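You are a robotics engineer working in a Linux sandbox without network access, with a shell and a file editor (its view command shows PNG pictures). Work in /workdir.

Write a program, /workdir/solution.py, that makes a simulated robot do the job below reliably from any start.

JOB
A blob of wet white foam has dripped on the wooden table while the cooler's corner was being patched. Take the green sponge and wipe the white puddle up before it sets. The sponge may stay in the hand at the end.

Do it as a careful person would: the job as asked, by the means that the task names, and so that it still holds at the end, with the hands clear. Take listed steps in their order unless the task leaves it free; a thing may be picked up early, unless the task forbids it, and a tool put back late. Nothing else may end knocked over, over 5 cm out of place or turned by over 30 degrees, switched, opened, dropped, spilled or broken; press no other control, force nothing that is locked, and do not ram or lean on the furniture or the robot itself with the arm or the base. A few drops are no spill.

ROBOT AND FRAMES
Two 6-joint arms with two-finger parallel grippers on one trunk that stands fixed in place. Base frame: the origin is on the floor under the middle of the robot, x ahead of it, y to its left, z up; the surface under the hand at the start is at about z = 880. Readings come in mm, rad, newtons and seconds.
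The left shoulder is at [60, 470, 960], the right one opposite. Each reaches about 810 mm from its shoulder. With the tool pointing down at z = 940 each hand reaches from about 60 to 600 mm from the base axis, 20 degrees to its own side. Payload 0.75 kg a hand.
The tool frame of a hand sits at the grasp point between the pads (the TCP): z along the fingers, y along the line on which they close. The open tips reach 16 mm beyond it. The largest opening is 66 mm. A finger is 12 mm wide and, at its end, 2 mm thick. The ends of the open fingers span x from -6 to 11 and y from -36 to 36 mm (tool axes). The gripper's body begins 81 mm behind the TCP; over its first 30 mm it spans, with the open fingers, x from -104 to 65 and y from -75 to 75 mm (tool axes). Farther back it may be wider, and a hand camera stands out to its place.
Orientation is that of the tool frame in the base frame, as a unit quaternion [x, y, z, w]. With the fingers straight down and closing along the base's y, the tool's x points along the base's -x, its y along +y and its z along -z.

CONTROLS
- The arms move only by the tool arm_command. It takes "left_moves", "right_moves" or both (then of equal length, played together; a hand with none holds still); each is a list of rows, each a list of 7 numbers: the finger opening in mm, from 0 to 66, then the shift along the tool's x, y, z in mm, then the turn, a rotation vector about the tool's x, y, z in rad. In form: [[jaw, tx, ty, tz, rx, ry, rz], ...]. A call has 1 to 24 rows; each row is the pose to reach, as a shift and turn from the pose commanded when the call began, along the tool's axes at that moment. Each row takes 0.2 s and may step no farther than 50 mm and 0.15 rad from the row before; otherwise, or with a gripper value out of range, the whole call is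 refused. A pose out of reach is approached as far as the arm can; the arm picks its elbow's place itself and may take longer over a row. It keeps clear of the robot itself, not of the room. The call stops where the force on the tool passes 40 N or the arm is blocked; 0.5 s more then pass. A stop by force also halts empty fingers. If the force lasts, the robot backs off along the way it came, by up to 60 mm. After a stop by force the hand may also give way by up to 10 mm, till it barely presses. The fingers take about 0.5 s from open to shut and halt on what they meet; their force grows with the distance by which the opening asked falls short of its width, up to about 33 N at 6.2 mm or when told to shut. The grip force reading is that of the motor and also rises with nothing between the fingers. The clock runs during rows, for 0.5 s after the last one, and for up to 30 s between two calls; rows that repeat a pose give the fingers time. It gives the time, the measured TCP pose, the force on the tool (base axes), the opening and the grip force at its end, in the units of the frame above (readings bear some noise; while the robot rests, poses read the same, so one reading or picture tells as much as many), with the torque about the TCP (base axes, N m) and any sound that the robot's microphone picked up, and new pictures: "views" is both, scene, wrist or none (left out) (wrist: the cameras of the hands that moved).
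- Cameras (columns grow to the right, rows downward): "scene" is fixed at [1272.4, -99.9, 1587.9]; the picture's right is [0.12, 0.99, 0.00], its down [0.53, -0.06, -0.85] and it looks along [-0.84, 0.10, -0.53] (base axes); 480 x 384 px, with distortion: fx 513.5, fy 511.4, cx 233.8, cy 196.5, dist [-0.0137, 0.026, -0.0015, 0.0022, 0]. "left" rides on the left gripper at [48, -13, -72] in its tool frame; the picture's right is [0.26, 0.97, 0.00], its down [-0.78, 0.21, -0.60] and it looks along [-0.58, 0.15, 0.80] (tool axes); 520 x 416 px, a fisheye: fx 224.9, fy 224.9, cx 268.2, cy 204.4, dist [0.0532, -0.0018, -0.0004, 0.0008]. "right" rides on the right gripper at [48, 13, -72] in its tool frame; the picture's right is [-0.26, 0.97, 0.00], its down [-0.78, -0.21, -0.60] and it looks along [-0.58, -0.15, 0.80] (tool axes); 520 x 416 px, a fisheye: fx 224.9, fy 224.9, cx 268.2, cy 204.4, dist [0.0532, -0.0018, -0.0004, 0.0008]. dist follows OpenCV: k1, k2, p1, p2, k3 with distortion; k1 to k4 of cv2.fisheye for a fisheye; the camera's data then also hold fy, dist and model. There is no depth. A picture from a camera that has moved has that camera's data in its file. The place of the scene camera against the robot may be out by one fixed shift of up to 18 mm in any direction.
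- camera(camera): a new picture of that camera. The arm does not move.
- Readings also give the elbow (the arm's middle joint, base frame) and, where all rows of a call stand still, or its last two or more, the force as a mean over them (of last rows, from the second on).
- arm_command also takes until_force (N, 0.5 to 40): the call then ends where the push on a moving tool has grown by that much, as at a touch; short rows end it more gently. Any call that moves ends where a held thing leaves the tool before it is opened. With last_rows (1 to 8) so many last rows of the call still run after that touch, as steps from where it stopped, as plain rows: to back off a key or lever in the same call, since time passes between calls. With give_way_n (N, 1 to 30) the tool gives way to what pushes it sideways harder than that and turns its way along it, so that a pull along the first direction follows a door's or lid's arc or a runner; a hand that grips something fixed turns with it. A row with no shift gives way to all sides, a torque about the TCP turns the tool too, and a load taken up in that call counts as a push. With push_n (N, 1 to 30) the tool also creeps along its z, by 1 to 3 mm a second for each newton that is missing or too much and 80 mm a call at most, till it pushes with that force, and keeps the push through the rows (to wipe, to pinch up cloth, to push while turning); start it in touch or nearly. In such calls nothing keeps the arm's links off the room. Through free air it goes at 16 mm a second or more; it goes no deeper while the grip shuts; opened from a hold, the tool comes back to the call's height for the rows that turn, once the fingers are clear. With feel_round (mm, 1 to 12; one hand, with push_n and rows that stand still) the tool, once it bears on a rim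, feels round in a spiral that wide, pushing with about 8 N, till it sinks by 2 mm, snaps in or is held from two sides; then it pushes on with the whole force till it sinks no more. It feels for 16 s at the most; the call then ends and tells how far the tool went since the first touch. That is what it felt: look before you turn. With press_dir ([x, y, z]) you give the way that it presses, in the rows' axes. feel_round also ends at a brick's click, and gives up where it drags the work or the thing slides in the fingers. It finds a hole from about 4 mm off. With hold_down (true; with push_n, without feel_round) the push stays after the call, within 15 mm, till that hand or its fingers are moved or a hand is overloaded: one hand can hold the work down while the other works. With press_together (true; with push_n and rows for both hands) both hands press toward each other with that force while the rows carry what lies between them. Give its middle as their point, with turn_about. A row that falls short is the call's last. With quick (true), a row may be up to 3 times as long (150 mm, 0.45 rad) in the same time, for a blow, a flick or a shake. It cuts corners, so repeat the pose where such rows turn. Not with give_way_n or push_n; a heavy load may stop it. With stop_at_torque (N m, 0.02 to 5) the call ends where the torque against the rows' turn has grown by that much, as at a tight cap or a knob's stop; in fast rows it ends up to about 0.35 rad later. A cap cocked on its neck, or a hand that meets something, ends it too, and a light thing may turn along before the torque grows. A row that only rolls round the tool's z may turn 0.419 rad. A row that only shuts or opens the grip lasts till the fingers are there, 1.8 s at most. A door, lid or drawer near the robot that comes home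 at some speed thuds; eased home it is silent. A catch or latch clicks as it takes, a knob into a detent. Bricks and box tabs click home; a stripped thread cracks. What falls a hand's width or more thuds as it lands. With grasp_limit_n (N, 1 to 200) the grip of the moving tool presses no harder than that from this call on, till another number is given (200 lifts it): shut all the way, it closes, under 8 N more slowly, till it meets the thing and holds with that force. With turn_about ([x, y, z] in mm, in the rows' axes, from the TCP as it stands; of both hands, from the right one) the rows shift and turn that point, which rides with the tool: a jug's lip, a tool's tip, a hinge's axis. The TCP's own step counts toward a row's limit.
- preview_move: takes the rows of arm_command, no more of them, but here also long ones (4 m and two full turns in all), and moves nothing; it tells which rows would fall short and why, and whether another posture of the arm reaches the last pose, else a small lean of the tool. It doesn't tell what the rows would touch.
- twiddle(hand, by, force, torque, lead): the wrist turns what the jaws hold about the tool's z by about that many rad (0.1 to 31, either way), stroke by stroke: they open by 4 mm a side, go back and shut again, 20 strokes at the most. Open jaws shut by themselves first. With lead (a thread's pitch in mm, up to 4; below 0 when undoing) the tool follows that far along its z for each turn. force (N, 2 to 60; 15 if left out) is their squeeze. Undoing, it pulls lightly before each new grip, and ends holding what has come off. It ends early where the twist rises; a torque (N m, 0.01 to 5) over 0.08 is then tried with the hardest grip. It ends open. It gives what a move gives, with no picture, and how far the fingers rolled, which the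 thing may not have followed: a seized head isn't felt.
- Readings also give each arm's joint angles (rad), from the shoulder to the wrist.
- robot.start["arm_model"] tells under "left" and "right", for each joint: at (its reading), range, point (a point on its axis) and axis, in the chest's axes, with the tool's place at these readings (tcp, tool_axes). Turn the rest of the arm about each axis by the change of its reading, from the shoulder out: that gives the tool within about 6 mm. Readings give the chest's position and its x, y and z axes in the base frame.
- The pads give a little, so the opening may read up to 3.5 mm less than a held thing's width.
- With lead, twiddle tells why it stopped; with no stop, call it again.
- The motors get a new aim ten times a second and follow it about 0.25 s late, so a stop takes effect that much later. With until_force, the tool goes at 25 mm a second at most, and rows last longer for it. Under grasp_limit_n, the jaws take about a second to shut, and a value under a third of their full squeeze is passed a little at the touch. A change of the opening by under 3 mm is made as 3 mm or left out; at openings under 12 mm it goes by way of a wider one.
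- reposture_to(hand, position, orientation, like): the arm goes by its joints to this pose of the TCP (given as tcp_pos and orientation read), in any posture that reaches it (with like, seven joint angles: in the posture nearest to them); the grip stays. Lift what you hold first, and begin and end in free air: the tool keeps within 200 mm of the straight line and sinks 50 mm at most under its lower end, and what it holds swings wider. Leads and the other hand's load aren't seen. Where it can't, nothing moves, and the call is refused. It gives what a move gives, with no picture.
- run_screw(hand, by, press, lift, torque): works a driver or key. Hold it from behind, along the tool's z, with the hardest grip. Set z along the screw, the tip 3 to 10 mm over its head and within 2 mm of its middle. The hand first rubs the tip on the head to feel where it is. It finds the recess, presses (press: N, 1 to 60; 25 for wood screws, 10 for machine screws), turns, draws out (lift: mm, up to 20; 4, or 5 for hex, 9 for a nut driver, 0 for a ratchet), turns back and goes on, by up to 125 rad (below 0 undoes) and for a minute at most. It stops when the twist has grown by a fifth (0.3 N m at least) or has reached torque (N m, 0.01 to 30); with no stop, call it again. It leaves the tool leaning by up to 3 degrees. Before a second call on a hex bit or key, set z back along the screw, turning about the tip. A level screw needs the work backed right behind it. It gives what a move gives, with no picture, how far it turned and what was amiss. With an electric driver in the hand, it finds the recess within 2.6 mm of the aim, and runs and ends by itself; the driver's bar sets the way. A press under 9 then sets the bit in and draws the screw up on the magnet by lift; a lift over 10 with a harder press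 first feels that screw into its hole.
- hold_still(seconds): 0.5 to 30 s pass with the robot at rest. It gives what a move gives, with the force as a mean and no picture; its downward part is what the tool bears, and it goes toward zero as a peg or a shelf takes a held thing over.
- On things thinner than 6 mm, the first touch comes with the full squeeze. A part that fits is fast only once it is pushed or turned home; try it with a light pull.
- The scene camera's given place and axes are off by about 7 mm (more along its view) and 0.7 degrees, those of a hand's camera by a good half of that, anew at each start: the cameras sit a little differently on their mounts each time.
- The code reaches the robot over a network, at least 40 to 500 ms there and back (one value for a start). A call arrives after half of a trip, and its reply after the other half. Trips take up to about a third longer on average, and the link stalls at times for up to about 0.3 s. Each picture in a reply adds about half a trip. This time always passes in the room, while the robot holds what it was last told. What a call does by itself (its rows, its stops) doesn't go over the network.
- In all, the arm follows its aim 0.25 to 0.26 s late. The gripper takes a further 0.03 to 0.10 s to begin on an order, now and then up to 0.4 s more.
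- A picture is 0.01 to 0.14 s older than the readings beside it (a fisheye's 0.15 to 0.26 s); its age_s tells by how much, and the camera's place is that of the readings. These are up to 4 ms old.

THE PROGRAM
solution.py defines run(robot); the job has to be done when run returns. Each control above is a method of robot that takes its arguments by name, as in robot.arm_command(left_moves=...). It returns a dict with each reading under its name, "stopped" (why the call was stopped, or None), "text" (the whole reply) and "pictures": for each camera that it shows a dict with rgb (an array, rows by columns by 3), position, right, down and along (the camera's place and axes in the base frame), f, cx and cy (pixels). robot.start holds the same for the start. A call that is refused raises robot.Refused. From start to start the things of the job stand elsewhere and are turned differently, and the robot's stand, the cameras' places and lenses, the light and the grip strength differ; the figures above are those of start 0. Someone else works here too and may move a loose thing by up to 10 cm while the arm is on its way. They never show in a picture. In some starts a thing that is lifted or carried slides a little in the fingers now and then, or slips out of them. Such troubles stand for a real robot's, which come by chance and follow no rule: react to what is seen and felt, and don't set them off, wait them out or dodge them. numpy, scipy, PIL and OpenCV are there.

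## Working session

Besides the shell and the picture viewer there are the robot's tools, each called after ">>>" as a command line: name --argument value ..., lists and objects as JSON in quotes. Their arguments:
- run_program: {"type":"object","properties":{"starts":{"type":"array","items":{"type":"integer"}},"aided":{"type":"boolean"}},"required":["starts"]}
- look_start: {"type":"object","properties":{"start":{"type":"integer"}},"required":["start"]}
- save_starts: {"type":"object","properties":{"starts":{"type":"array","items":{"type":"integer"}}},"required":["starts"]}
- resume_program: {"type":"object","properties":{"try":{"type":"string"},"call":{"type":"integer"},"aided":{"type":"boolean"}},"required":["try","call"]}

Start 0 reads:
time_s: 0.0
left_tcp_pos: [319.0, 155.0, 1063.2]
left_orientation: [0.0, 1.0, 0.005, -0.003]
left_wrist_force: [-0.2, -0.1, 0.0]
left_moment: [-0.03, 0.0, 0.01]
left_opening: 65.9
left_grip_force: 0.1
left_joint angles: [0.883, 0.175, 0.0, 1.337, 0.0, 1.642, 0.881]
left_elbow: [129.9, 385.2, 1244.9]
right_tcp_pos: [317.5, -157.1, 1063.3]
right_orientation: [-0.001, 1.0, -0.004, -0.003]
right_wrist_force: [-0.2, -0.4, -1.0]
right_moment: [0.0, -0.02, -0.01]
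right_opening: 65.9
right_grip_force: 0.0
right_joint angles: [0.883, 0.166, 0.0, 1.349, 0.0, 1.639, 0.88]
right_elbow: [129.1, -386.9, 1245.9]
chest position: [-0.0, -0.1, 960.1]
chest axes: [[1.0, 0.0, 0.0], [0.0, 1.0, 0.0], [0.0, 0.0, 1.0]]
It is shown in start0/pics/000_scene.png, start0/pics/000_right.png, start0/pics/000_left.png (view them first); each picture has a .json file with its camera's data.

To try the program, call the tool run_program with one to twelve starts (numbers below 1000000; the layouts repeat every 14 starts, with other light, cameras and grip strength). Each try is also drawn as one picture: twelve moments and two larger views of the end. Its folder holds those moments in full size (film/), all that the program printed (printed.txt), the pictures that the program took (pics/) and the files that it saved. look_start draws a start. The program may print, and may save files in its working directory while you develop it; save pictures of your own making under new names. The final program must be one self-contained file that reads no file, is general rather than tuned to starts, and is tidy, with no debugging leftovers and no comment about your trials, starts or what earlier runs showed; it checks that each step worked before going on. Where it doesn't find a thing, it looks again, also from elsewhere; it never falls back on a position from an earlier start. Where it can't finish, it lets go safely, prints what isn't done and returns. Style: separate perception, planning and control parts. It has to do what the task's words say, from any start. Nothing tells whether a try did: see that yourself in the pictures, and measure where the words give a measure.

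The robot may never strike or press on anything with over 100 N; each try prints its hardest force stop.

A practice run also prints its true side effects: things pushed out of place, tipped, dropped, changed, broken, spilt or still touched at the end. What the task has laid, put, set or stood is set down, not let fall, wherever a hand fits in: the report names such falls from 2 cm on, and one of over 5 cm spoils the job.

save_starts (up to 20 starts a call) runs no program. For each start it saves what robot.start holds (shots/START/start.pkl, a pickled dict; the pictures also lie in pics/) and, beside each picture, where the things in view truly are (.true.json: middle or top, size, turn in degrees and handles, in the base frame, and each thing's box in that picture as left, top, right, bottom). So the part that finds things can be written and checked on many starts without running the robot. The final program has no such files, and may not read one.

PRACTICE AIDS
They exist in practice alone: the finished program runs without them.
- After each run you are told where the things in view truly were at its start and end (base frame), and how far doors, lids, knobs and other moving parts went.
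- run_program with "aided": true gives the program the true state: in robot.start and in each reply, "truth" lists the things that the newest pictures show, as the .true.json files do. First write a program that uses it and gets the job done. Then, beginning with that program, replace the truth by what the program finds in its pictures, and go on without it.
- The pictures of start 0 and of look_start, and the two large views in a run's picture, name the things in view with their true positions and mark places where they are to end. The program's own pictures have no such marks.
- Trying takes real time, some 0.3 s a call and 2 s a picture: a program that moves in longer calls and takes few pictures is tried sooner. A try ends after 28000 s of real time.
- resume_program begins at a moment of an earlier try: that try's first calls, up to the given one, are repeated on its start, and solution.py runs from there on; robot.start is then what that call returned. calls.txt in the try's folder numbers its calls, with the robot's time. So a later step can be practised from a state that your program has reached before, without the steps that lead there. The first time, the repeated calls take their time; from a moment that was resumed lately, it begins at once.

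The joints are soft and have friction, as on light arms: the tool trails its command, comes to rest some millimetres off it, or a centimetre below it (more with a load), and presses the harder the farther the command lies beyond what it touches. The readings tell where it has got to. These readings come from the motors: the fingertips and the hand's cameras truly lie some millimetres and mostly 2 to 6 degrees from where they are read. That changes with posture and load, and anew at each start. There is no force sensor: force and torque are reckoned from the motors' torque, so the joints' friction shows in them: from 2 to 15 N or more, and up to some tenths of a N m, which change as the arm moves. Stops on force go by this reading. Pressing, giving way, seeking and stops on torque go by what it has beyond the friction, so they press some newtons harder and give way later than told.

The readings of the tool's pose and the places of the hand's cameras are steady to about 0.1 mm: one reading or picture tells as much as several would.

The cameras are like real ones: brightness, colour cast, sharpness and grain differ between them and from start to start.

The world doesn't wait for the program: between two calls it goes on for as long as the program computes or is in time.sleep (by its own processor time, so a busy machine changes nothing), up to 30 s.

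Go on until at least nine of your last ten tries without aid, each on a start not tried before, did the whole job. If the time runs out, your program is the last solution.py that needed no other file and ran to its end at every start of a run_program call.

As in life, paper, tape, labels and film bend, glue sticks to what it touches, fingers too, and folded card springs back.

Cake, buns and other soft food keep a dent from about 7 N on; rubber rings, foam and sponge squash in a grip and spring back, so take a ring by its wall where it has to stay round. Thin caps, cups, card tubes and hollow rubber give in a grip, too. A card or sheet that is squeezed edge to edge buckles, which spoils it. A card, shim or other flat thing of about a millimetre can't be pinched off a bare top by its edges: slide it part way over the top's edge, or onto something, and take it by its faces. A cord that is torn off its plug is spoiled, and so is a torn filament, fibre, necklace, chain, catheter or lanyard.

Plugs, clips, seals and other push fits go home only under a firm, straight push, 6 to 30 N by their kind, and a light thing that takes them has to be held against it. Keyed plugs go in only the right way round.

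```bash
cd /workdir; ls -laR . | head -50; cat start0/pics/*.json; nproc; free -g; python3 -c "import sys,cv2,scipy,numpy;print(sys.version,cv2.__version__,scipy.__version__,numpy.__version__)"
```

```text
.:
total 16
drwxr-xr-x  4 agent agent 4096 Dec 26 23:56 .
drwxr-xr-x 22 root  root  4096 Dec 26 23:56 ..
drwxr-xr-x  2 agent agent 4096 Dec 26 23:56 pics
drwxr-xr-x  3 agent agent 4096 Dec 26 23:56 start0

./pics:
total 8
drwxr-xr-x 2 agent agent 4096 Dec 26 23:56 .
drwxr-xr-x 4 agent agent 4096 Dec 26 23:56 ..

./start0:
total 12
drwxr-xr-x 3 agent agent 4096 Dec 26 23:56 .
drwxr-xr-x 4 agent agent 4096 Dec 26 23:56 ..
drwxr-xr-x 2 agent agent 4096 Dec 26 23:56 pics

./start0/pics:
total 896
drwxr-xr-x 2 agent agent   4096 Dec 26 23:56 .
drwxr-xr-x 3 agent agent   4096 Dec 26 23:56 ..
-rw-r--r-- 1 agent agent    273 Jan  1  1970 000_left.json
-rw-r--r-- 1 agent agent 293070 Jan  1  1970 000_left.png
-rw-r--r-- 1 agent agent    274 Jan  1  1970 000_right.json
-rw-r--r-- 1 agent agent 341626 Jan  1  1970 000_right.png
-rw-r--r-- 1 agent agent    274 Jan  1  1970 000_scene.json
-rw-r--r-- 1 agent agent 254084 Jan  1  1970 000_scene.png
{"position": [271.1, 141.3, 1137.1], "right": [-0.2575, 0.9662, 0.0113], "down": [0.7793, 0.2007, 0.5937], "along": [0.5713, 0.1616, -0.8046], "f": 224.9, "cx": 268.2, "cy": 204.4, "fy": 224.9, "dist": [0.0532, -0.0018, -0.0004, 0.0008], "model": "fisheye", "age_s": 0.198}{"position": [268.9, -143.3, 1135.7], "right": [0.2526, 0.9675, -0.01], "down": [0.7801, -0.1976, 0.5936], "along": [0.5724, -0.1577, -0.8047], "f": 224.9, "cx": 268.2, "cy": 204.4, "fy": 224.9, "dist": [0.0532, -0.0018, -0.0004, 0.0008], "model": "fisheye", "age_s": 0.202}{"position": [1272.4, -99.9, 1587.9], "right": [0.1165, 0.9932, 0.0], "down": [0.5257, -0.0617, -0.8485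], "along": [-0.8427, 0.0989, -0.5293], "f": 513.5, "cx": 233.8, "cy": 196.5, "fy": 511.4, "dist": [-0.0137, 0.026, -0.0015, 0.0022, 0], "model": "radial", "age_s": 0.076}2
               total        used        free      shared  buff/cache   available
Mem:               3           0           3           0           0           3
Swap:              0           0           0
3.13.15 (main, Aug  5 2026, 12:25:43) [GCC 15.3.0] 4.12.0 1.16.1 2.3.5
```

View /workdir/start0/pics/000_scene.png

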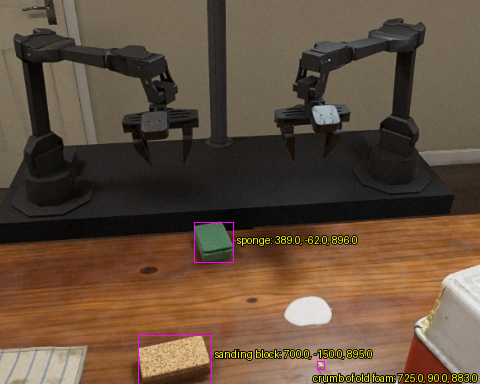

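View /workdir/start0/pics/000_right.png

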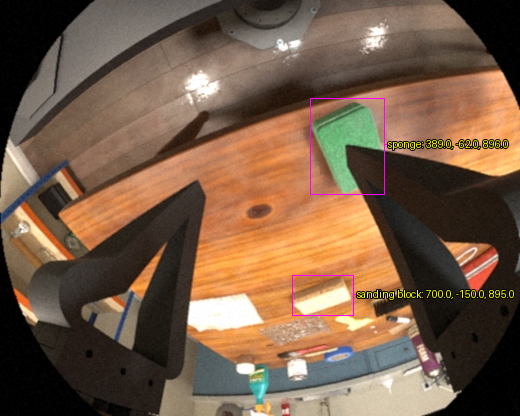

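View /workdir/start0/pics/000_left.png

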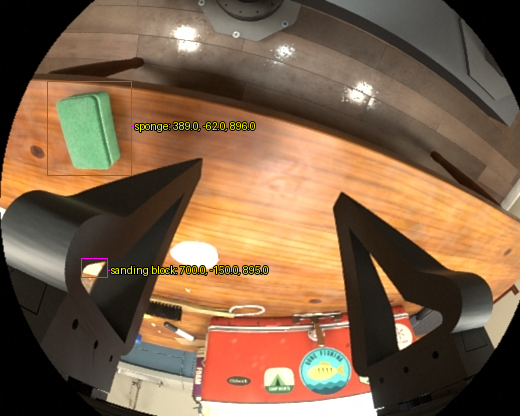

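>>> save_starts --starts '[0,1,2,3,4,5,6,7,8,9,10,11,12,13,14,15,16,17,18,19]'

```text
shots/0: start.pkl, pics/000_scene.true.json, pics/000_right.true.json, pics/000_left.true.json
shots/1: start.pkl, pics/000_scene.true.json, pics/000_right.true.json, pics/000_left.true.json
shots/2: start.pkl, pics/000_scene.true.json, pics/000_right.true.json, pics/000_left.true.json
shots/3: start.pkl, pics/000_scene.true.json, pics/000_right.true.json, pics/000_left.true.json
shots/4: start.pkl, pics/000_scene.true.json, pics/000_right.true.json, pics/000_left.true.json
shots/5: start.pkl, pics/000_scene.true.json, pics/000_right.true.json, pics/000_left.true.json
shots/6: start.pkl, pics/000_scene.true.json, pics/000_right.true.json, pics/000_left.true.json
shots/7: start.pkl, pics/000_scene.true.json, pics/000_right.true.json, pics/000_left.true.json
shots/8: start.pkl, pics/000_scene.true.json, pics/000_right.true.json, pics/000_left.true.json
shots/9: start.pkl, pics/000_scene.true.json, pics/000_right.true.json, pics/000_left.true.json
shots/10: start.pkl, pics/000_scene.true.json, pics/000_right.true.json, pics/000_left.true.json
shots/11: start.pkl, pics/000_scene.true.json, pics/000_right.true.json, pics/000_left.true.json
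shots/12: start.pkl, pics/000_scene.true.json, pics/000_right.true.json, pics/000_left.true.json
shots/13: start.pkl, pics/000_scene.true.json, pics/000_right.true.json, pics/000_left.true.json
shots/14: start.pkl, pics/000_scene.true.json, pics/000_right.true.json, pics/000_left.true.json
shots/15: start.pkl, pics/000_scene.true.json, pics/000_right.true.json, pics/000_left.true.json
shots/16: start.pkl, pics/000_scene.true.json, pics/000_right.true.json, pics/000_left.true.json
shots/17: start.pkl, pics/000_scene.true.json, pics/000_right.true.json, pics/000_left.true.json
shots/18: start.pkl, pics/000_scene.true.json, pics/000_right.true.json, pics/000_left.true.json
shots/19: start.pkl, pics/000_scene.true.json, pics/000_right.true.json, pics/000_left.true.json
```

```bash
cd /workdir; ls shots/0 shots/0/pics; cat shots/0/pics/*.true.json; python3 -c "
import pickle,pprint
d=pickle.load(open('shots/0/start.pkl','rb'))
for k,v in d.items():
    if k=='pictures':
        for c,p in v.items(): print(c,{a:(b if a!='rgb' else b.shape) for a,b in p.items()})
    else: print(k,':',v)
"
python3 -c "
import cv2,numpy as np
for name,rng in (('a',range(0,9)),('b',range(9,18))):
    ims=[cv2.imread(f'shots/{i}/pics/000_scene.png') for i in rng]
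    for i,im in zip(rng,ims): cv2.putText(im,str(i),(5,25),0,0.9,(0,255,255),2)
    cv2.imwrite(f'pics/scenes_{name}.png',np.vstack([np.hstack(ims[r*3:r*3+3]) for r in range(3)]))
"
```

```text
shots/0:
pics
start.pkl

shots/0/pics:
000_left.json
000_left.png
000_left.true.json
000_right.json
000_right.png
000_right.true.json
000_scene.json
000_scene.png
000_scene.true.json
{"time_s": 0.0, "things": [{"name": "sponge", "centre": [389.0, -62.0, 896.0], "corners": [[439.0, -83.0, 909.0], [428.0, -24.0, 897.0], [339.0, -41.0, 883.0], [350.0, -100.0, 897.0]], "top_z": 912.0, "box": [47, 81, 131, 175]}, {"name": "sanding block", "centre": [700.0, -150.0, 895.0], "size": [110.0, 62.0, 30.0], "yaw": -80.0, "tilt": 0, "foot_top_z": [880.0, 910.0], "box": [81, 258, 107, 277]}, {"name": "crumb of old foam", "centre": [725.0, 90.0, 883.0], "size": [13.0, 10.0, 7.0], "yaw": 30.0, "tilt": 0, "foot_top_z": [880.0, 887.0]}]}{"time_s": 0.0, "things": [{"name": "sponge", "centre": [389.0, -62.0, 896.0], "corners": [[439.0, -83.0, 909.0], [428.0, -24.0, 897.0], [339.0, -41.0, 883.0], [350.0, -100.0, 897.0]], "top_z": 912.0, "box": [310, 98, 384, 194]}, {"name": "sanding block", "centre": [700.0, -150.0, 895.0], "size": [110.0, 62.0, 30.0], "yaw": -80.0, "tilt": 0, "foot_top_z": [880.0, 910.0], "box": [292, 275, 353, 315]}, {"name": "crumb of old foam", "centre": [725.0, 90.0, 883.0], "size": [13.0, 10.0, 7.0], "yaw": 30.0, "tilt": 0, "foot_top_z": [880.0, 887.0]}]}{"time_s": 0.0, "things": [{"name": "sponge", "centre": [389.0, -62.0, 896.0], "corners": [[439.0, -83.0, 909.0], [428.0, -24.0, 897.0], [339.0, -41.0, 883.0], [350.0, -100.0, 897.0]], "top_z": 912.0, "box": [194, 222, 233, 262]}, {"name": "sanding block", "centre": [700.0, -150.0, 895.0], "size": [110.0, 62.0, 30.0], "yaw": -80.0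, "tilt": 0, "foot_top_z": [880.0, 910.0], "box": [138, 335, 211, 389]}, {"name": "crumb of old foam", "centre": [725.0, 90.0, 883.0], "size": [13.0, 10.0, 7.0], "yaw": 30.0, "tilt": 0, "foot_top_z": [880.0, 887.0], "box": [317, 361, 324, 369]}]}stopped : None
text : time_s: 0.0
left_tcp_pos: [319.0, 155.0, 1063.2]
left_orientation: [0.0, 1.0, 0.005, -0.003]
left_wrist_force: [-0.2, -0.1, 0.0]
left_moment: [-0.03, 0.0, 0.01]
left_opening: 65.9
left_grip_force: 0.1
left_joint angles: [0.883, 0.175, 0.0, 1.337, 0.0, 1.642, 0.881]
left_elbow: [129.9, 385.2, 1244.9]
right_tcp_pos: [317.5, -157.1, 1063.3]
right_orientation: [-0.001, 1.0, -0.004, -0.003]
right_wrist_force: [-0.2, -0.4, -1.0]
right_moment: [0.0, -0.02, -0.01]
right_opening: 65.9
right_grip_force: 0.0
right_joint angles: [0.883, 0.166, 0.0, 1.349, 0.0, 1.639, 0.88]
right_elbow: [129.1, -386.9, 1245.9]
chest position: [-0.0, -0.1, 960.1]
chest axes: [[1.0, 0.0, 0.0], [0.0, 1.0, 0.0], [0.0, 0.0, 1.0]]
time_s : 0.0
left_tcp_pos : [319.0, 155.0, 1063.2]
left_orientation : [0.0, 1.0, 0.005, -0.003]
left_wrist_force : [-0.2, -0.1, 0.0]
left_moment : [-0.03, 0.0, 0.01]
left_opening : 65.9
left_grip_force : 0.1
left_joint angles : [0.883, 0.175, 0.0, 1.337, 0.0, 1.642, 0.881]
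left_elbow : [129.9, 385.2, 1244.9]
right_tcp_pos : [317.5, -157.1, 1063.3]
right_orientation : [-0.001, 1.0, -0.004, -0.003]
right_wrist_force : [-0.2, -0.4, -1.0]
right_moment : [0.0, -0.02, -0.01]
right_opening : 65.9
right_grip_force : 0.0
right_joint angles : [0.883, 0.166, 0.0, 1.349, 0.0, 1.639, 0.88]
right_elbow : [129.1, -386.9, 1245.9]
chest position : [-0.0, -0.1, 960.1]
chest axes : [[1.0, 0.0, 0.0], [0.0, 1.0, 0.0], [0.0, 0.0, 1.0]]
scene {'position': array([1272.4,  -99.9, 1587.9]), 'right': array([0.1165, 0.9932, 0.    ]), 'down': array([ 0.5257, -0.0617, -0.8485]), 'along': array([-0.8427,  0.0989, -0.5293]), 'f': 513.5, 'cx': 233.8, 'cy': 196.5, 'fy': 511.4, 'dist': array([-0.0137,  0.026 , -0.0015,  0.0022,  0.    ]), 'model': 'radial', 'age_s': 0.076, 'rgb': (384, 480, 3)}
right {'position': array([ 268.9, -143.3, 1135.7]), 'right': array([ 0.2526,  0.9675, -0.01  ]), 'down': array([ 0.7801, -0.1976,  0.5936]), 'along': array([ 0.5724, -0.1577, -0.8047]), 'f': 224.9, 'cx': 268.2, 'cy': 204.4, 'fy': 224.9, 'dist': array([ 0.0532, -0.0018, -0.0004,  0.0008]), 'model': 'fisheye', 'age_s': 0.202, 'rgb': (416, 520, 3)}
left {'position': array([ 271.1,  141.3, 1137.1]), 'right': array([-0.2575,  0.9662,  0.0113]), 'down': array([0.7793, 0.2007, 0.5937]), 'along': array([ 0.5713,  0.1616, -0.8046]), 'f': 224.9, 'cx': 268.2, 'cy': 204.4, 'fy': 224.9, 'dist': array([ 0.0532, -0.0018, -0.0004,  0.0008]), 'model': 'fisheye', 'age_s': 0.198, 'rgb': (416, 520, 3)}
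arm_model : {'left': {'at': [0.88279, 0.17418, 0.0, 1.33745, -0.00035, 1.64235, 0.88209], 'range': [[-3.05433, 3.05433], [-1.81514, 1.22173], [0.0, 0.0], [0.03491, 3.10669], [-3.05433, 3.05433], [-1.8326, 2.19911], [-3.05433, 3.05433]], 'point': [[60.0, 470.0, -48.0], [60.0, 470.0, 0.0], [60.0, 470.0, 0.0], [130.3, 384.5, 285.1], [257.0, 230.3, 297.0], [320.4, 153.2, 302.9], [319.6, 154.2, 198.2]], 'axis': [[0.0, 0.0, -1.0], [0.7725, 0.635, 0.0], [0.0, 0.0, 0.0], [0.7725, 0.635, 0.0], [-0.6339, 0.7712, -0.0592], [0.7725, 0.635, 0.0004], [0.0075, -0.0097, 0.9999]], 'slides': [False, False, False, False, False, False, False], 'tcp': [319.0, 155.1, 103.2], 'tool_axes': [[-1.0, -0.0002, 0.0067], [-0.0001, 1.0, 0.0097], [-0.0067, 0.0097, -0.9999]]}, 'right': {'at': [0.88261, 0.16511, 0.0, 1.34984, 0.0, 1.63834, 0.87982], 'range': [[-3.05433, 3.05433], [-1.81514, 1.22173], [0.0, 0.0], [0.03491, 3.10669], [-3.05433, 3.05433], [-1.8326, 2.19911], [-3.05433, 3.05433]], 'point': [[60.0, -470.0, -48.1], [60.0, -470.0, 0.0], [60.0, -470.0, 0.0], [128.6, -386.6, 286.1], [255.5, -232.3, 297.3], [318.9, -155.2, 302.9], [318.1, -156.2, 198.2]], 'axis': [[0.0, 0.0, 1.0], [-0.7724, 0.6352, 0.0], [0.0, 0.0, 0.0], [-0.7724, 0.6352, 0.0], [0.6342, 0.7712, 0.0559], [-0.7724, 0.6352, -0.0001], [-0.0073, -0.009, -0.9999]], 'slides': [False, False, False, False, False, False, False], 'tcp': [317.5, -157.0, 103.2], 'tool_axes': [[-1.0, -0.002, 0.0066], [-0.002, 1.0, -0.009], [-0.0065, -0.009, -0.9999]]}}
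```

View /workdir/pics/scenes_a.png

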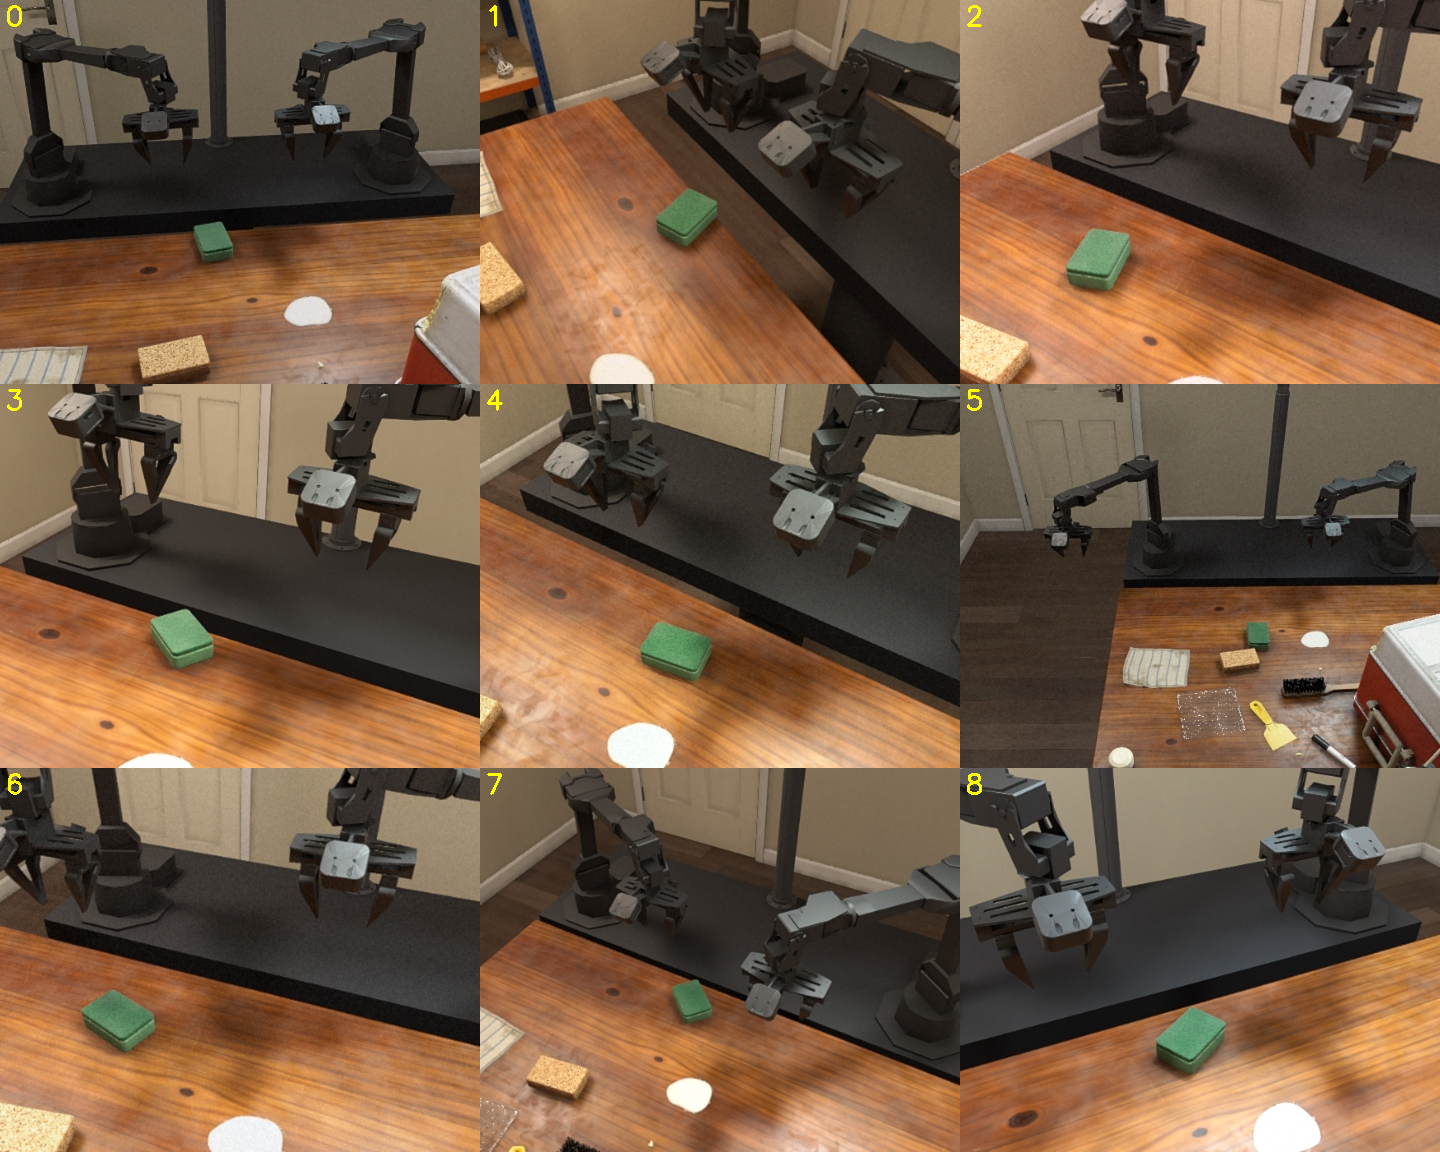

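View /workdir/pics/scenes_b.png

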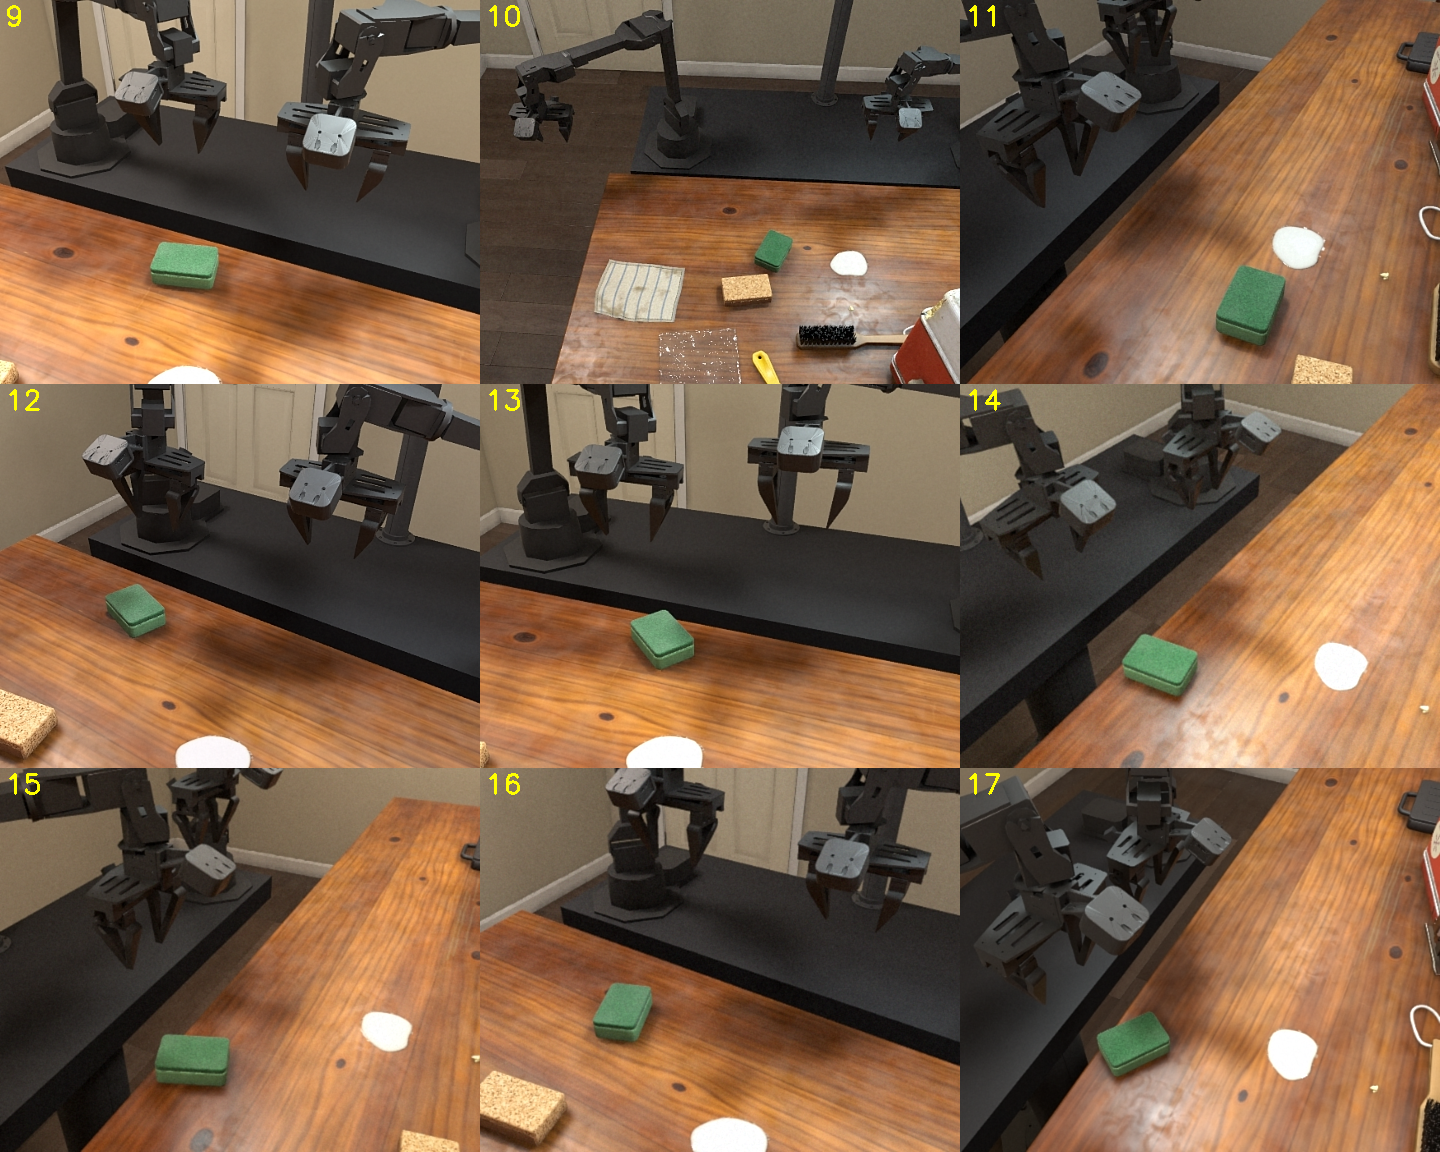

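```bash
cd /workdir; python3 -c "
import cv2,numpy as np,pickle,json
for i in range(20):
    d=pickle.load(open(f'shots/{i}/start.pkl','rb'))
    print(i,'L',d['left_tcp_pos'],d['left_orientation'],'R',d['right_tcp_pos'],d['right_orientation'],'cam',d['pictures']['scene']['position'], d['pictures']['scene']['f'],d['pictures']['scene']['rgb'].shape, d['pictures']['left']['f'],d['pictures']['left']['rgb'].shape, d['pictures']['left']['model'])
    seen={}
    for c in ('scene','left','right'):
        for t in json.load(open(f'shots/{i}/pics/000_{c}.true.json'))['things']:
            seen[t['name']]=t
    for n,t in seen.items():
        if n=='sponge':
            c=np.array(t['corners']);e=c[0]-c[3]; f=c[0]-c[1]
            print('    sponge',t['centre'],'yaw %.0f'%np.degrees(np.arctan2(e[1],e[0])),'%.0f x %.0f'%(np.linalg.norm(e[:2]),np.linalg.norm(f[:2])),t['top_z'])
        else: print('    ',n,t.get('centre'),t.get('size'),t.get('yaw'))
for name,rng in (('a',range(0,6)),('b',range(6,12))):
    ims=[]
    for i in rng:
        for c in ('left','right'):
            im=cv2.imread(f'shots/{i}/pics/000_{c}.png'); im=cv2.resize(im,(400,320)); cv2.putText(im,str(i)+c[0],(5,25),0,0.9,(0,255,255),2); ims.append(im)
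    cv2.imwrite(f'pics/wr_{name}.png',np.vstack([np.hstack(ims[r*4:r*4+4]) for r in range(3)]))
"
```

```text
0 L [319.0, 155.0, 1063.2] [0.0, 1.0, 0.005, -0.003] R [317.5, -157.1, 1063.3] [-0.001, 1.0, -0.004, -0.003] cam [1272.4  -99.9 1587.9] 513.5 (384, 480, 3) 224.9 (416, 520, 3) fisheye
    sponge [389.0, -62.0, 896.0] yaw 11 91 x 60 912.0
     sanding block [700.0, -150.0, 895.0] [110.0, 62.0, 30.0] -80.0
     crumb of old foam [725.0, 90.0, 883.0] [13.0, 10.0, 7.0] 30.0
1 L [284.3, 58.7, 1062.3] [-0.001, 1.0, 0.006, -0.002] R [306.8, -176.8, 1063.5] [-0.001, 1.0, -0.004, -0.004] cam [ 676.3  383.9 1517.7] 509.8 (384, 480, 3) 224.9 (416, 520, 3) fisheye
    sponge [381.0, -150.0, 896.0] yaw 22 90 x 61 912.0
     sanding block [700.0, -200.0, 895.0] [110.0, 62.0, 30.0] -80.0
2 L [281.7, 71.0, 1062.4] [0.0, 1.0, 0.005, -0.003] R [290.6, -202.8, 1105.2] [-0.001, 1.0, -0.004, -0.003] cam [ 857.7  259.3 1397.4] 513.5 (384, 480, 3) 224.9 (416, 520, 3) fisheye
    sponge [441.0, -196.0, 896.0] yaw 21 90 x 60 912.0
     sanding block [650.0, -200.0, 895.0] [110.0, 62.0, 30.0] -80.0
3 L [268.4, 110.6, 1062.9] [0.0, 1.0, 0.005, -0.003] R [300.3, -187.9, 1112.6] [-0.001, 1.0, -0.004, -0.003] cam [ 853.8  255.7 1376.8] 513.1 (384, 480, 3) 224.9 (416, 520, 3) fisheye
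    sponge [331.0, -98.0, 896.0] yaw 56 89 x 60 912.0
     sanding block [650.0, -250.0, 895.0] [110.0, 62.0, 30.0] -80.0
4 L [306.0, 178.5, 1102.7] [0.0, 1.0, 0.003, -0.004] R [324.2, -142.4, 1063.1] [-0.001, 1.0, -0.003, -0.004] cam [ 736.4  287.1 1519.9] 495.5 (384, 480, 3) 224.9 (416, 520, 3) fisheye
    sponge [401.0, 6.0, 896.0] yaw 10 60 x 89 912.0
     sanding block [650.0, -200.0, 895.0] [110.0, 62.0, 30.0] -80.0
5 L [275.1, 90.7, 1062.3] [0.001, 1.0, 0.004, -0.003] R [307.5, -736.9, 1051.7] [0.002, 1.0, 0.015, -0.013] cam [1704.5 -337.1 2061.2] 513.5 (384, 480, 3) 224.9 (416, 520, 3) fisheye
    sponge [546.0, -133.0, 896.0] yaw -1 89 x 60 912.0
6 L [287.4, 37.9, 1061.8] [0.0, 1.0, 0.006, -0.003] R [399.4, -338.2, 1064.0] [0.0, 1.0, -0.003, -0.004] cam [ 883.6   98.4 1434.8] 504.4 (384, 480, 3) 224.9 (416, 520, 3) fisheye
    sponge [438.0, -246.0, 896.0] yaw 72 89 x 60 912.0
     sanding block [650.0, -250.0, 895.0] [110.0, 62.0, 30.0] -80.0
     cotton rag [661.0, -500.0, 881.0] None None
7 L [355.9, 219.8, 1063.9] [0.001, 1.0, 0.002, -0.004] R [270.3, -105.1, 1062.8] [-0.001, 1.0, -0.004, -0.003] cam [ 925.5  400.9 1784.7] 513.5 (384, 480, 3) 224.9 (416, 520, 3) fisheye
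    sponge [300.0, -11.0, 896.0] yaw 50 90 x 60 912.0
     crumb of old foam [625.0, 90.0, 883.0] [13.0, 10.0, 7.0] 30.0
     cooler latch [655.0, 412.0, 944.0] None None
     sanding block [600.0, -150.0, 895.0] [110.0, 62.0, 30.0] -80.0
     hanging loop [684.0, 237.0, 883.0] None None
     bench brush [708.0, 85.0, 903.0] [250.0, 38.0, 46.0] -86.0
8 L [322.0, 148.9, 1062.9] [0.001, 1.0, 0.005, -0.004] R [356.7, -219.3, 1064.4] [-0.003, 1.0, -0.003, -0.003] cam [ 844.4 -269.1 1429.3] 513.5 (384, 480, 3) 224.9 (416, 520, 3) fisheye
    sponge [369.0, -49.0, 896.0] yaw 31 61 x 90 912.0
     sanding block [650.0, -250.0, 895.0] [110.0, 62.0, 30.0] -80.0
     cooler latch [705.0, 312.0, 944.0] None None
9 L [317.5, 158.0, 1063.8] [0.0, 1.0, 0.004, -0.003] R [275.4, -90.0, 1062.8] [-0.001, 1.0, -0.004, -0.003] cam [ 849.6  245.2 1433. ] 489.4 (384, 480, 3) 224.9 (416, 520, 3) fisheye
    sponge [365.0, -42.0, 896.0] yaw 15 60 x 90 912.0
     sanding block [650.0, -200.0, 895.0] [110.0, 62.0, 30.0] -80.0
10 L [280.6, 75.2, 1102.5] [0.0, 1.0, 0.004, -0.003] R [276.3, -763.1, 1049.8] [0.0, 1.0, 0.014, -0.011] cam [1217.  -274.9 1932.4] 513.5 (384, 480, 3) 224.9 (416, 520, 3) fisheye
    sponge [486.0, -186.0, 896.0] yaw 66 60 x 89 912.0
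11 L [266.1, 116.0, 1102.4] [0.001, 1.0, 0.005, -0.003] R [313.7, -164.4, 1062.8] [0.0, 1.0, -0.004, -0.004] cam [ 662.8 -519.6 1416.5] 513.5 (384, 480, 3) 224.9 (416, 520, 3) fisheye
    sponge [534.0, -96.0, 896.0] yaw 4 60 x 89 912.0
     sanding block [650.0, -200.0, 895.0] [110.0, 62.0, 30.0] -80.0
     crumb of old foam [675.0, 40.0, 883.0] [13.0, 10.0, 7.0] 30.0
12 L [289.6, 18.3, 1061.3] [0.001, 1.0, 0.006, -0.004] R [346.6, -233.6, 1063.3] [0.0, 1.0, -0.003, -0.005] cam [ 839.8  220.3 1399.5] 493.3 (384, 480, 3) 224.9 (416, 520, 3) fisheye
    sponge [387.0, -265.0, 896.0] yaw 69 90 x 60 912.0
     sanding block [650.0, -250.0, 895.0] [110.0, 62.0, 30.0] -80.0
     cotton rag [661.0, -500.0, 881.0] None None
13 L [272.5, 100.1, 1094.0] [0.0, 1.0, 0.004, -0.003] R [324.2, -141.9, 1063.1] [-0.001, 1.0, -0.003, -0.005] cam [ 896.1  150.3 1386.4] 503.4 (384, 480, 3) 224.9 (416, 520, 3) fisheye
    sponge [355.0, -84.0, 896.0] yaw 50 90 x 60 912.0
     sanding block [650.0, -250.0, 895.0] [110.0, 62.0, 30.0] -80.0
14 L [322.7, 147.9, 1063.1] [0.0, 1.0, 0.005, -0.004] R [268.8, -109.6, 1063.5] [0.0, 1.0, -0.004, -0.002] cam [ 710.2 -409.6 1482.1] 513.5 (384, 480, 3) 224.9 (416, 520, 3) fisheye
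    sponge [389.0, -62.0, 896.0] yaw 11 91 x 60 912.0
     crumb of old foam [725.0, 90.0, 883.0] [13.0, 10.0, 7.0] 30.0
15 L [271.0, 104.7, 1107.8] [0.001, 1.0, 0.005, -0.003] R [321.6, -147.8, 1063.1] [-0.002, 1.0, -0.003, -0.004] cam [ 664.9 -582.8 1399.6] 513.5 (384, 480, 3) 224.9 (416, 520, 3) fisheye
    sponge [381.0, -150.0, 896.0] yaw 22 90 x 61 912.0
     sanding block [700.0, -200.0, 895.0] [110.0, 62.0, 30.0] -80.0
16 L [281.4, 72.9, 1062.6] [0.0, 1.0, 0.005, -0.003] R [296.2, -194.5, 1099.3] [-0.001, 1.0, -0.003, -0.003] cam [ 865.4  230.9 1411.8] 509.1 (384, 480, 3) 224.9 (416, 520, 3) fisheye
    sponge [441.0, -196.0, 896.0] yaw 21 90 x 60 912.0
     sanding block [650.0, -200.0, 895.0] [110.0, 62.0, 30.0] -80.0
17 L [284.7, 56.4, 1061.8] [0.001, 1.0, 0.005, -0.003] R [305.0, -180.1, 1124.3] [-0.001, 1.0, -0.003, -0.003] cam [ 611.1 -452.  1546.6] 513.5 (384, 480, 3) 224.9 (416, 520, 3) fisheye
    sponge [331.0, -98.0, 896.0] yaw 56 89 x 60 912.0
     sanding block [650.0, -250.0, 895.0] [110.0, 62.0, 30.0] -80.0
     crumb of old foam [675.0, -10.0, 883.0] [13.0, 10.0, 7.0] 30.0
18 L [267.8, 111.3, 1100.0] [0.001, 1.0, 0.005, -0.004] R [276.0, -87.4, 1063.4] [-0.001, 1.0, -0.004, -0.004] cam [1086.8   30.6 1748.2] 513.5 (384, 480, 3) 224.9 (416, 520, 3) fisheye
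    sponge [401.0, 6.0, 896.0] yaw 10 60 x 89 912.0
     sanding block [650.0, -200.0, 895.0] [110.0, 62.0, 30.0] -80.0
19 L [277.7, 83.0, 1062.3] [0.002, 1.0, 0.005, -0.004] R [308.7, -737.9, 1089.6] [0.0, 1.0, 0.014, -0.012] cam [1034.9 -242.6 1675.4] 403.6 (384, 480, 3) 224.9 (416, 520, 3) fisheye
    sponge [546.0, -133.0, 896.0] yaw -1 89 x 60 912.0
```

View /workdir/pics/wr_a.png

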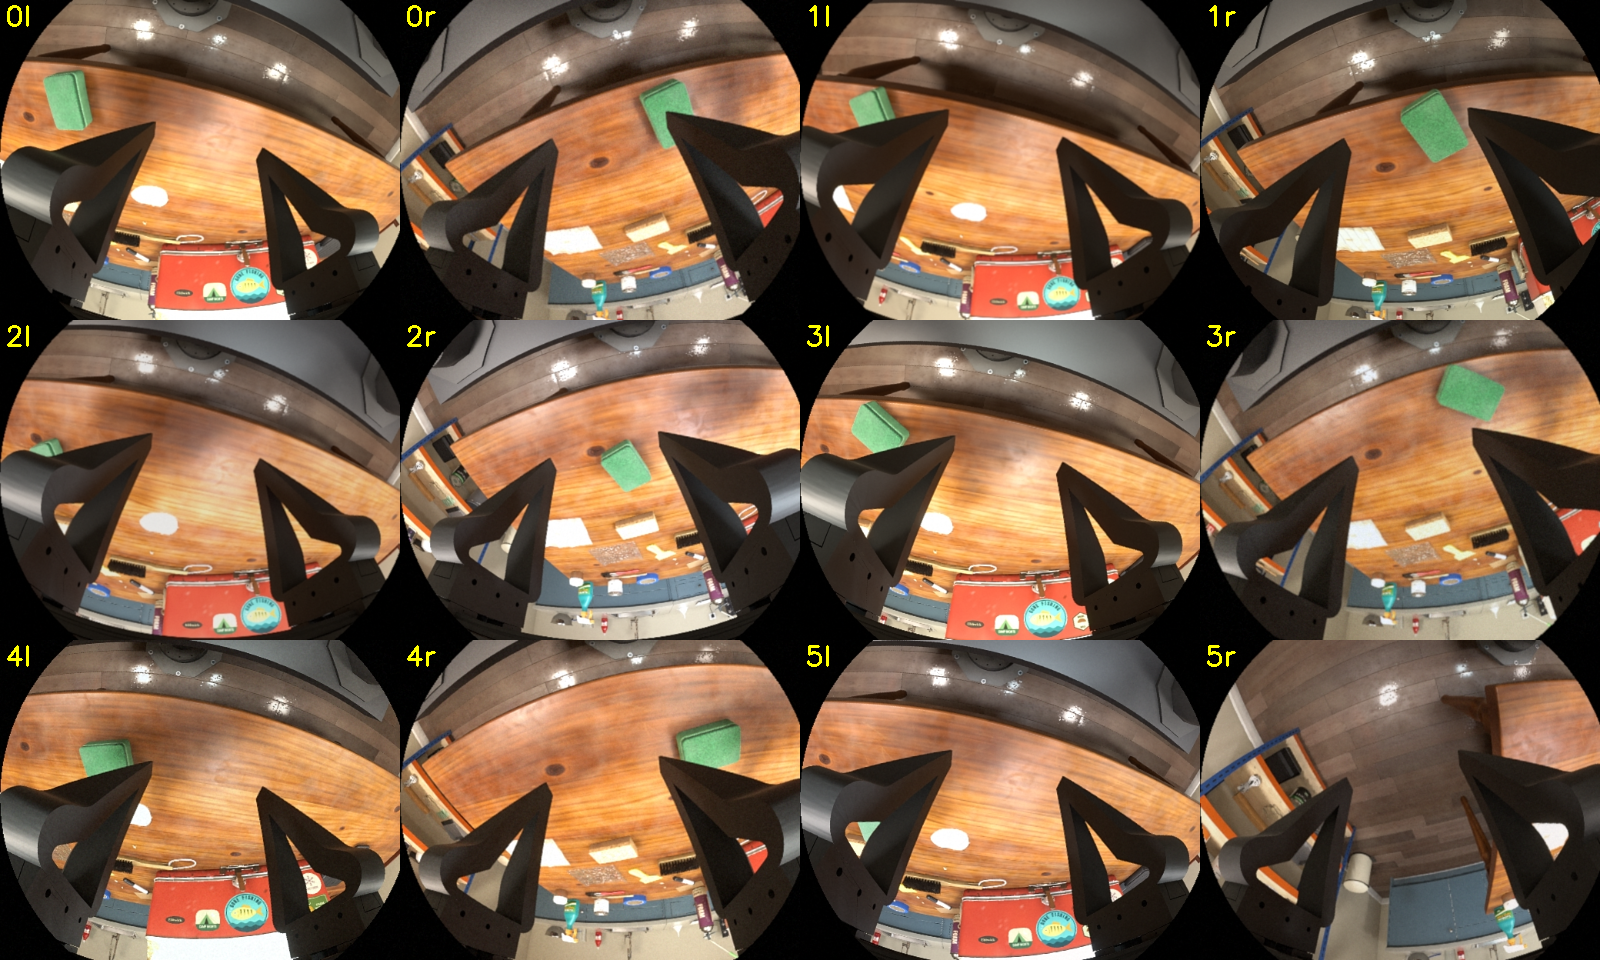

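```bash
mkdir -p /workdir/dev; cd /workdir; cat > dev/geo.py <<'EOF'
import numpy as np, cv2, pickle, json
def load(i): return pickle.load(open(f'/workdir/shots/{i}/start.pkl','rb'))
def truth(i):
    seen={}
    for c in ('scene','left','right'):
        for t in json.load(open(f'/workdir/shots/{i}/pics/000_{c}.true.json'))['things']: seen[t['name']]=t
    return seen
def project(p,P):
    P=np.asarray(P,float); d=P-np.asarray(p['position'])
    x=d@np.asarray(p['right']); y=d@np.asarray(p['down']); z=d@np.asarray(p['along'])
    k=p['dist']
    if p['model']=='fisheye':
        r=np.hypot(x,y)+1e-9; th=np.arctan2(r,z); t2=th*th
        s=th*(1+t2*(k[0]+t2*(k[1]+t2*(k[2]+t2*k[3]))))/r
        u,v=x*s,y*s
    else:
        a,b=x/z,y/z; r2=a*a+b*b; g=1+r2*(k[0]+r2*(k[1]+r2*k[4]))
        u=a*g+2*k[2]*a*b+k[3]*(r2+2*a*a); v=b*g+k[2]*(r2+2*b*b)+2*k[3]*a*b
    return np.stack([u*p['f']+p['cx'],v*p['fy']+p['cy']],-1)
def ortho(p,x0=150,x1=900,y0=-600,y1=400,z=880,res=2):
    xs=np.arange(x1,x0,-res); ys=np.arange(y1,y0,-res)
    X,Y=np.meshgrid(xs,ys,indexing='ij')
    uv=project(p,np.stack([X,Y,np.full(X.shape,z)],-1)).astype(np.float32)
    return cv2.remap(p['rgb'],uv[...,0],uv[...,1],cv2.INTER_LINEAR),X,Y
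EOF
cat > dev/p1.py <<'EOF'
from geo import *
ims=[]
for i in range(14):
    d=load(i); out=[]
    for c in ('scene','left'):
        o,X,Y=ortho(d['pictures'][c])
        hsv=cv2.cvtColor(o,cv2.COLOR_RGB2HSV)
        m=((hsv[...,1]<60)&(hsv[...,2]>150)).astype(np.uint8)
        n,l,s,ce=cv2.connectedComponentsWithStats(m)
        for j in range(1,n):
            x,y=X[l==j].mean(),Y[l==j].mean()
            if 100<s[j,4]<2000 and 400<x<680 and abs(y)<200: out.append((c,round(x),round(y),s[j,4]*4,s[j,2]*2,s[j,3]*2))
        if c=='scene' and i in (0,5,10,7,11,3): ims.append(o[...,::-1].copy())
    sp=truth(i)['sponge']['centre']
    x,y=out[0][1:3] if out else (0,0)
    print(i,out,'puddle dL %.0f dR %.0f'%(np.hypot(x-60,y-470),np.hypot(x-60,y+470)),'sponge dL %.0f dR %.0f'%(np.hypot(sp[0]-60,sp[1]-470),np.hypot(sp[0]-60,sp[1]+470)))
cv2.imwrite('/workdir/pics/ortho.png',np.vstack([np.hstack(ims[:3]),np.hstack(ims[3:])]))
EOF
cd dev; python3 p1.py
```

```text
0 [('scene', 576, 126, np.int32(5796), np.int32(94), np.int32(78)), ('left', 595, 94, np.int32(5092), np.int32(90), np.int32(72))] puddle dL 620 dR 788 sponge dL 626 dR 524
1 [('scene', 604, 41, np.int32(2896), np.int32(72), np.int32(72)), ('left', 609, 50, np.int32(5596), np.int32(90), np.int32(78))] puddle dL 693 dR 746 sponge dL 698 dR 453
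2 [('scene', 541, 53, np.int32(404), np.int32(50), np.int32(34)), ('left', 579, 34, np.int32(6360), np.int32(94), np.int32(86))] puddle dL 637 dR 711 sponge dL 767 dR 469
3 [('scene', 537, -6, np.int32(1244), np.int32(76), np.int32(44)), ('left', 584, 17, np.int32(5864), np.int32(88), np.int32(86))] puddle dL 674 dR 665 sponge dL 629 dR 460
4 [('scene', 536, 44, np.int32(4764), np.int32(90), np.int32(74)), ('left', 565, 84, np.int32(2760), np.int32(54), np.int32(74))] puddle dL 639 dR 701 sponge dL 576 dR 586
5 [('scene', 564, 71, np.int32(5500), np.int32(92), np.int32(76)), ('left', 564, 31, np.int32(6020), np.int32(96), np.int32(82))] puddle dL 643 dR 739 sponge dL 774 dR 591
6 [('scene', 538, -22, np.int32(4016), np.int32(92), np.int32(70)), ('left', 555, -14, np.int32(5760), np.int32(94), np.int32(80))] puddle dL 686 dR 655 sponge dL 810 dR 439
7 [('scene', 485, 109, np.int32(5060), np.int32(88), np.int32(72)), ('left', 528, 125, np.int32(1000), np.int32(32), np.int32(64))] puddle dL 558 dR 718 sponge dL 538 dR 518
8 [('scene', 524, -4, np.int32(6076), np.int32(150), np.int32(78))] puddle dL 663 dR 658 sponge dL 604 dR 522
9 [('scene', 543, 51, np.int32(1684), np.int32(84), np.int32(48)), ('left', 556, 60, np.int32(4204), np.int32(74), np.int32(76))] puddle dL 639 dR 710 sponge dL 596 dR 526
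10 [('left', 668, 137, np.int32(1332), np.int32(86), np.int32(70)), ('left', 488, 5, np.int32(4988), np.int32(88), np.int32(70))] puddle dL 693 dR 859 sponge dL 782 dR 512
11 [('scene', 551, 61, np.int32(5772), np.int32(96), np.int32(78)), ('left', 540, 55, np.int32(4980), np.int32(88), np.int32(74))] puddle dL 639 dR 723 sponge dL 738 dR 604
12 [('scene', 530, -8, np.int32(3616), np.int32(88), np.int32(70)), ('left', 597, -2, np.int32(7360), np.int32(100), np.int32(94))] puddle dL 670 dR 659 sponge dL 804 dR 386
13 [('scene', 531, -19, np.int32(3584), np.int32(90), np.int32(62)), ('left', 542, -6, np.int32(4940), np.int32(88), np.int32(74))] puddle dL 679 dR 652 sponge dL 628 dR 486
```

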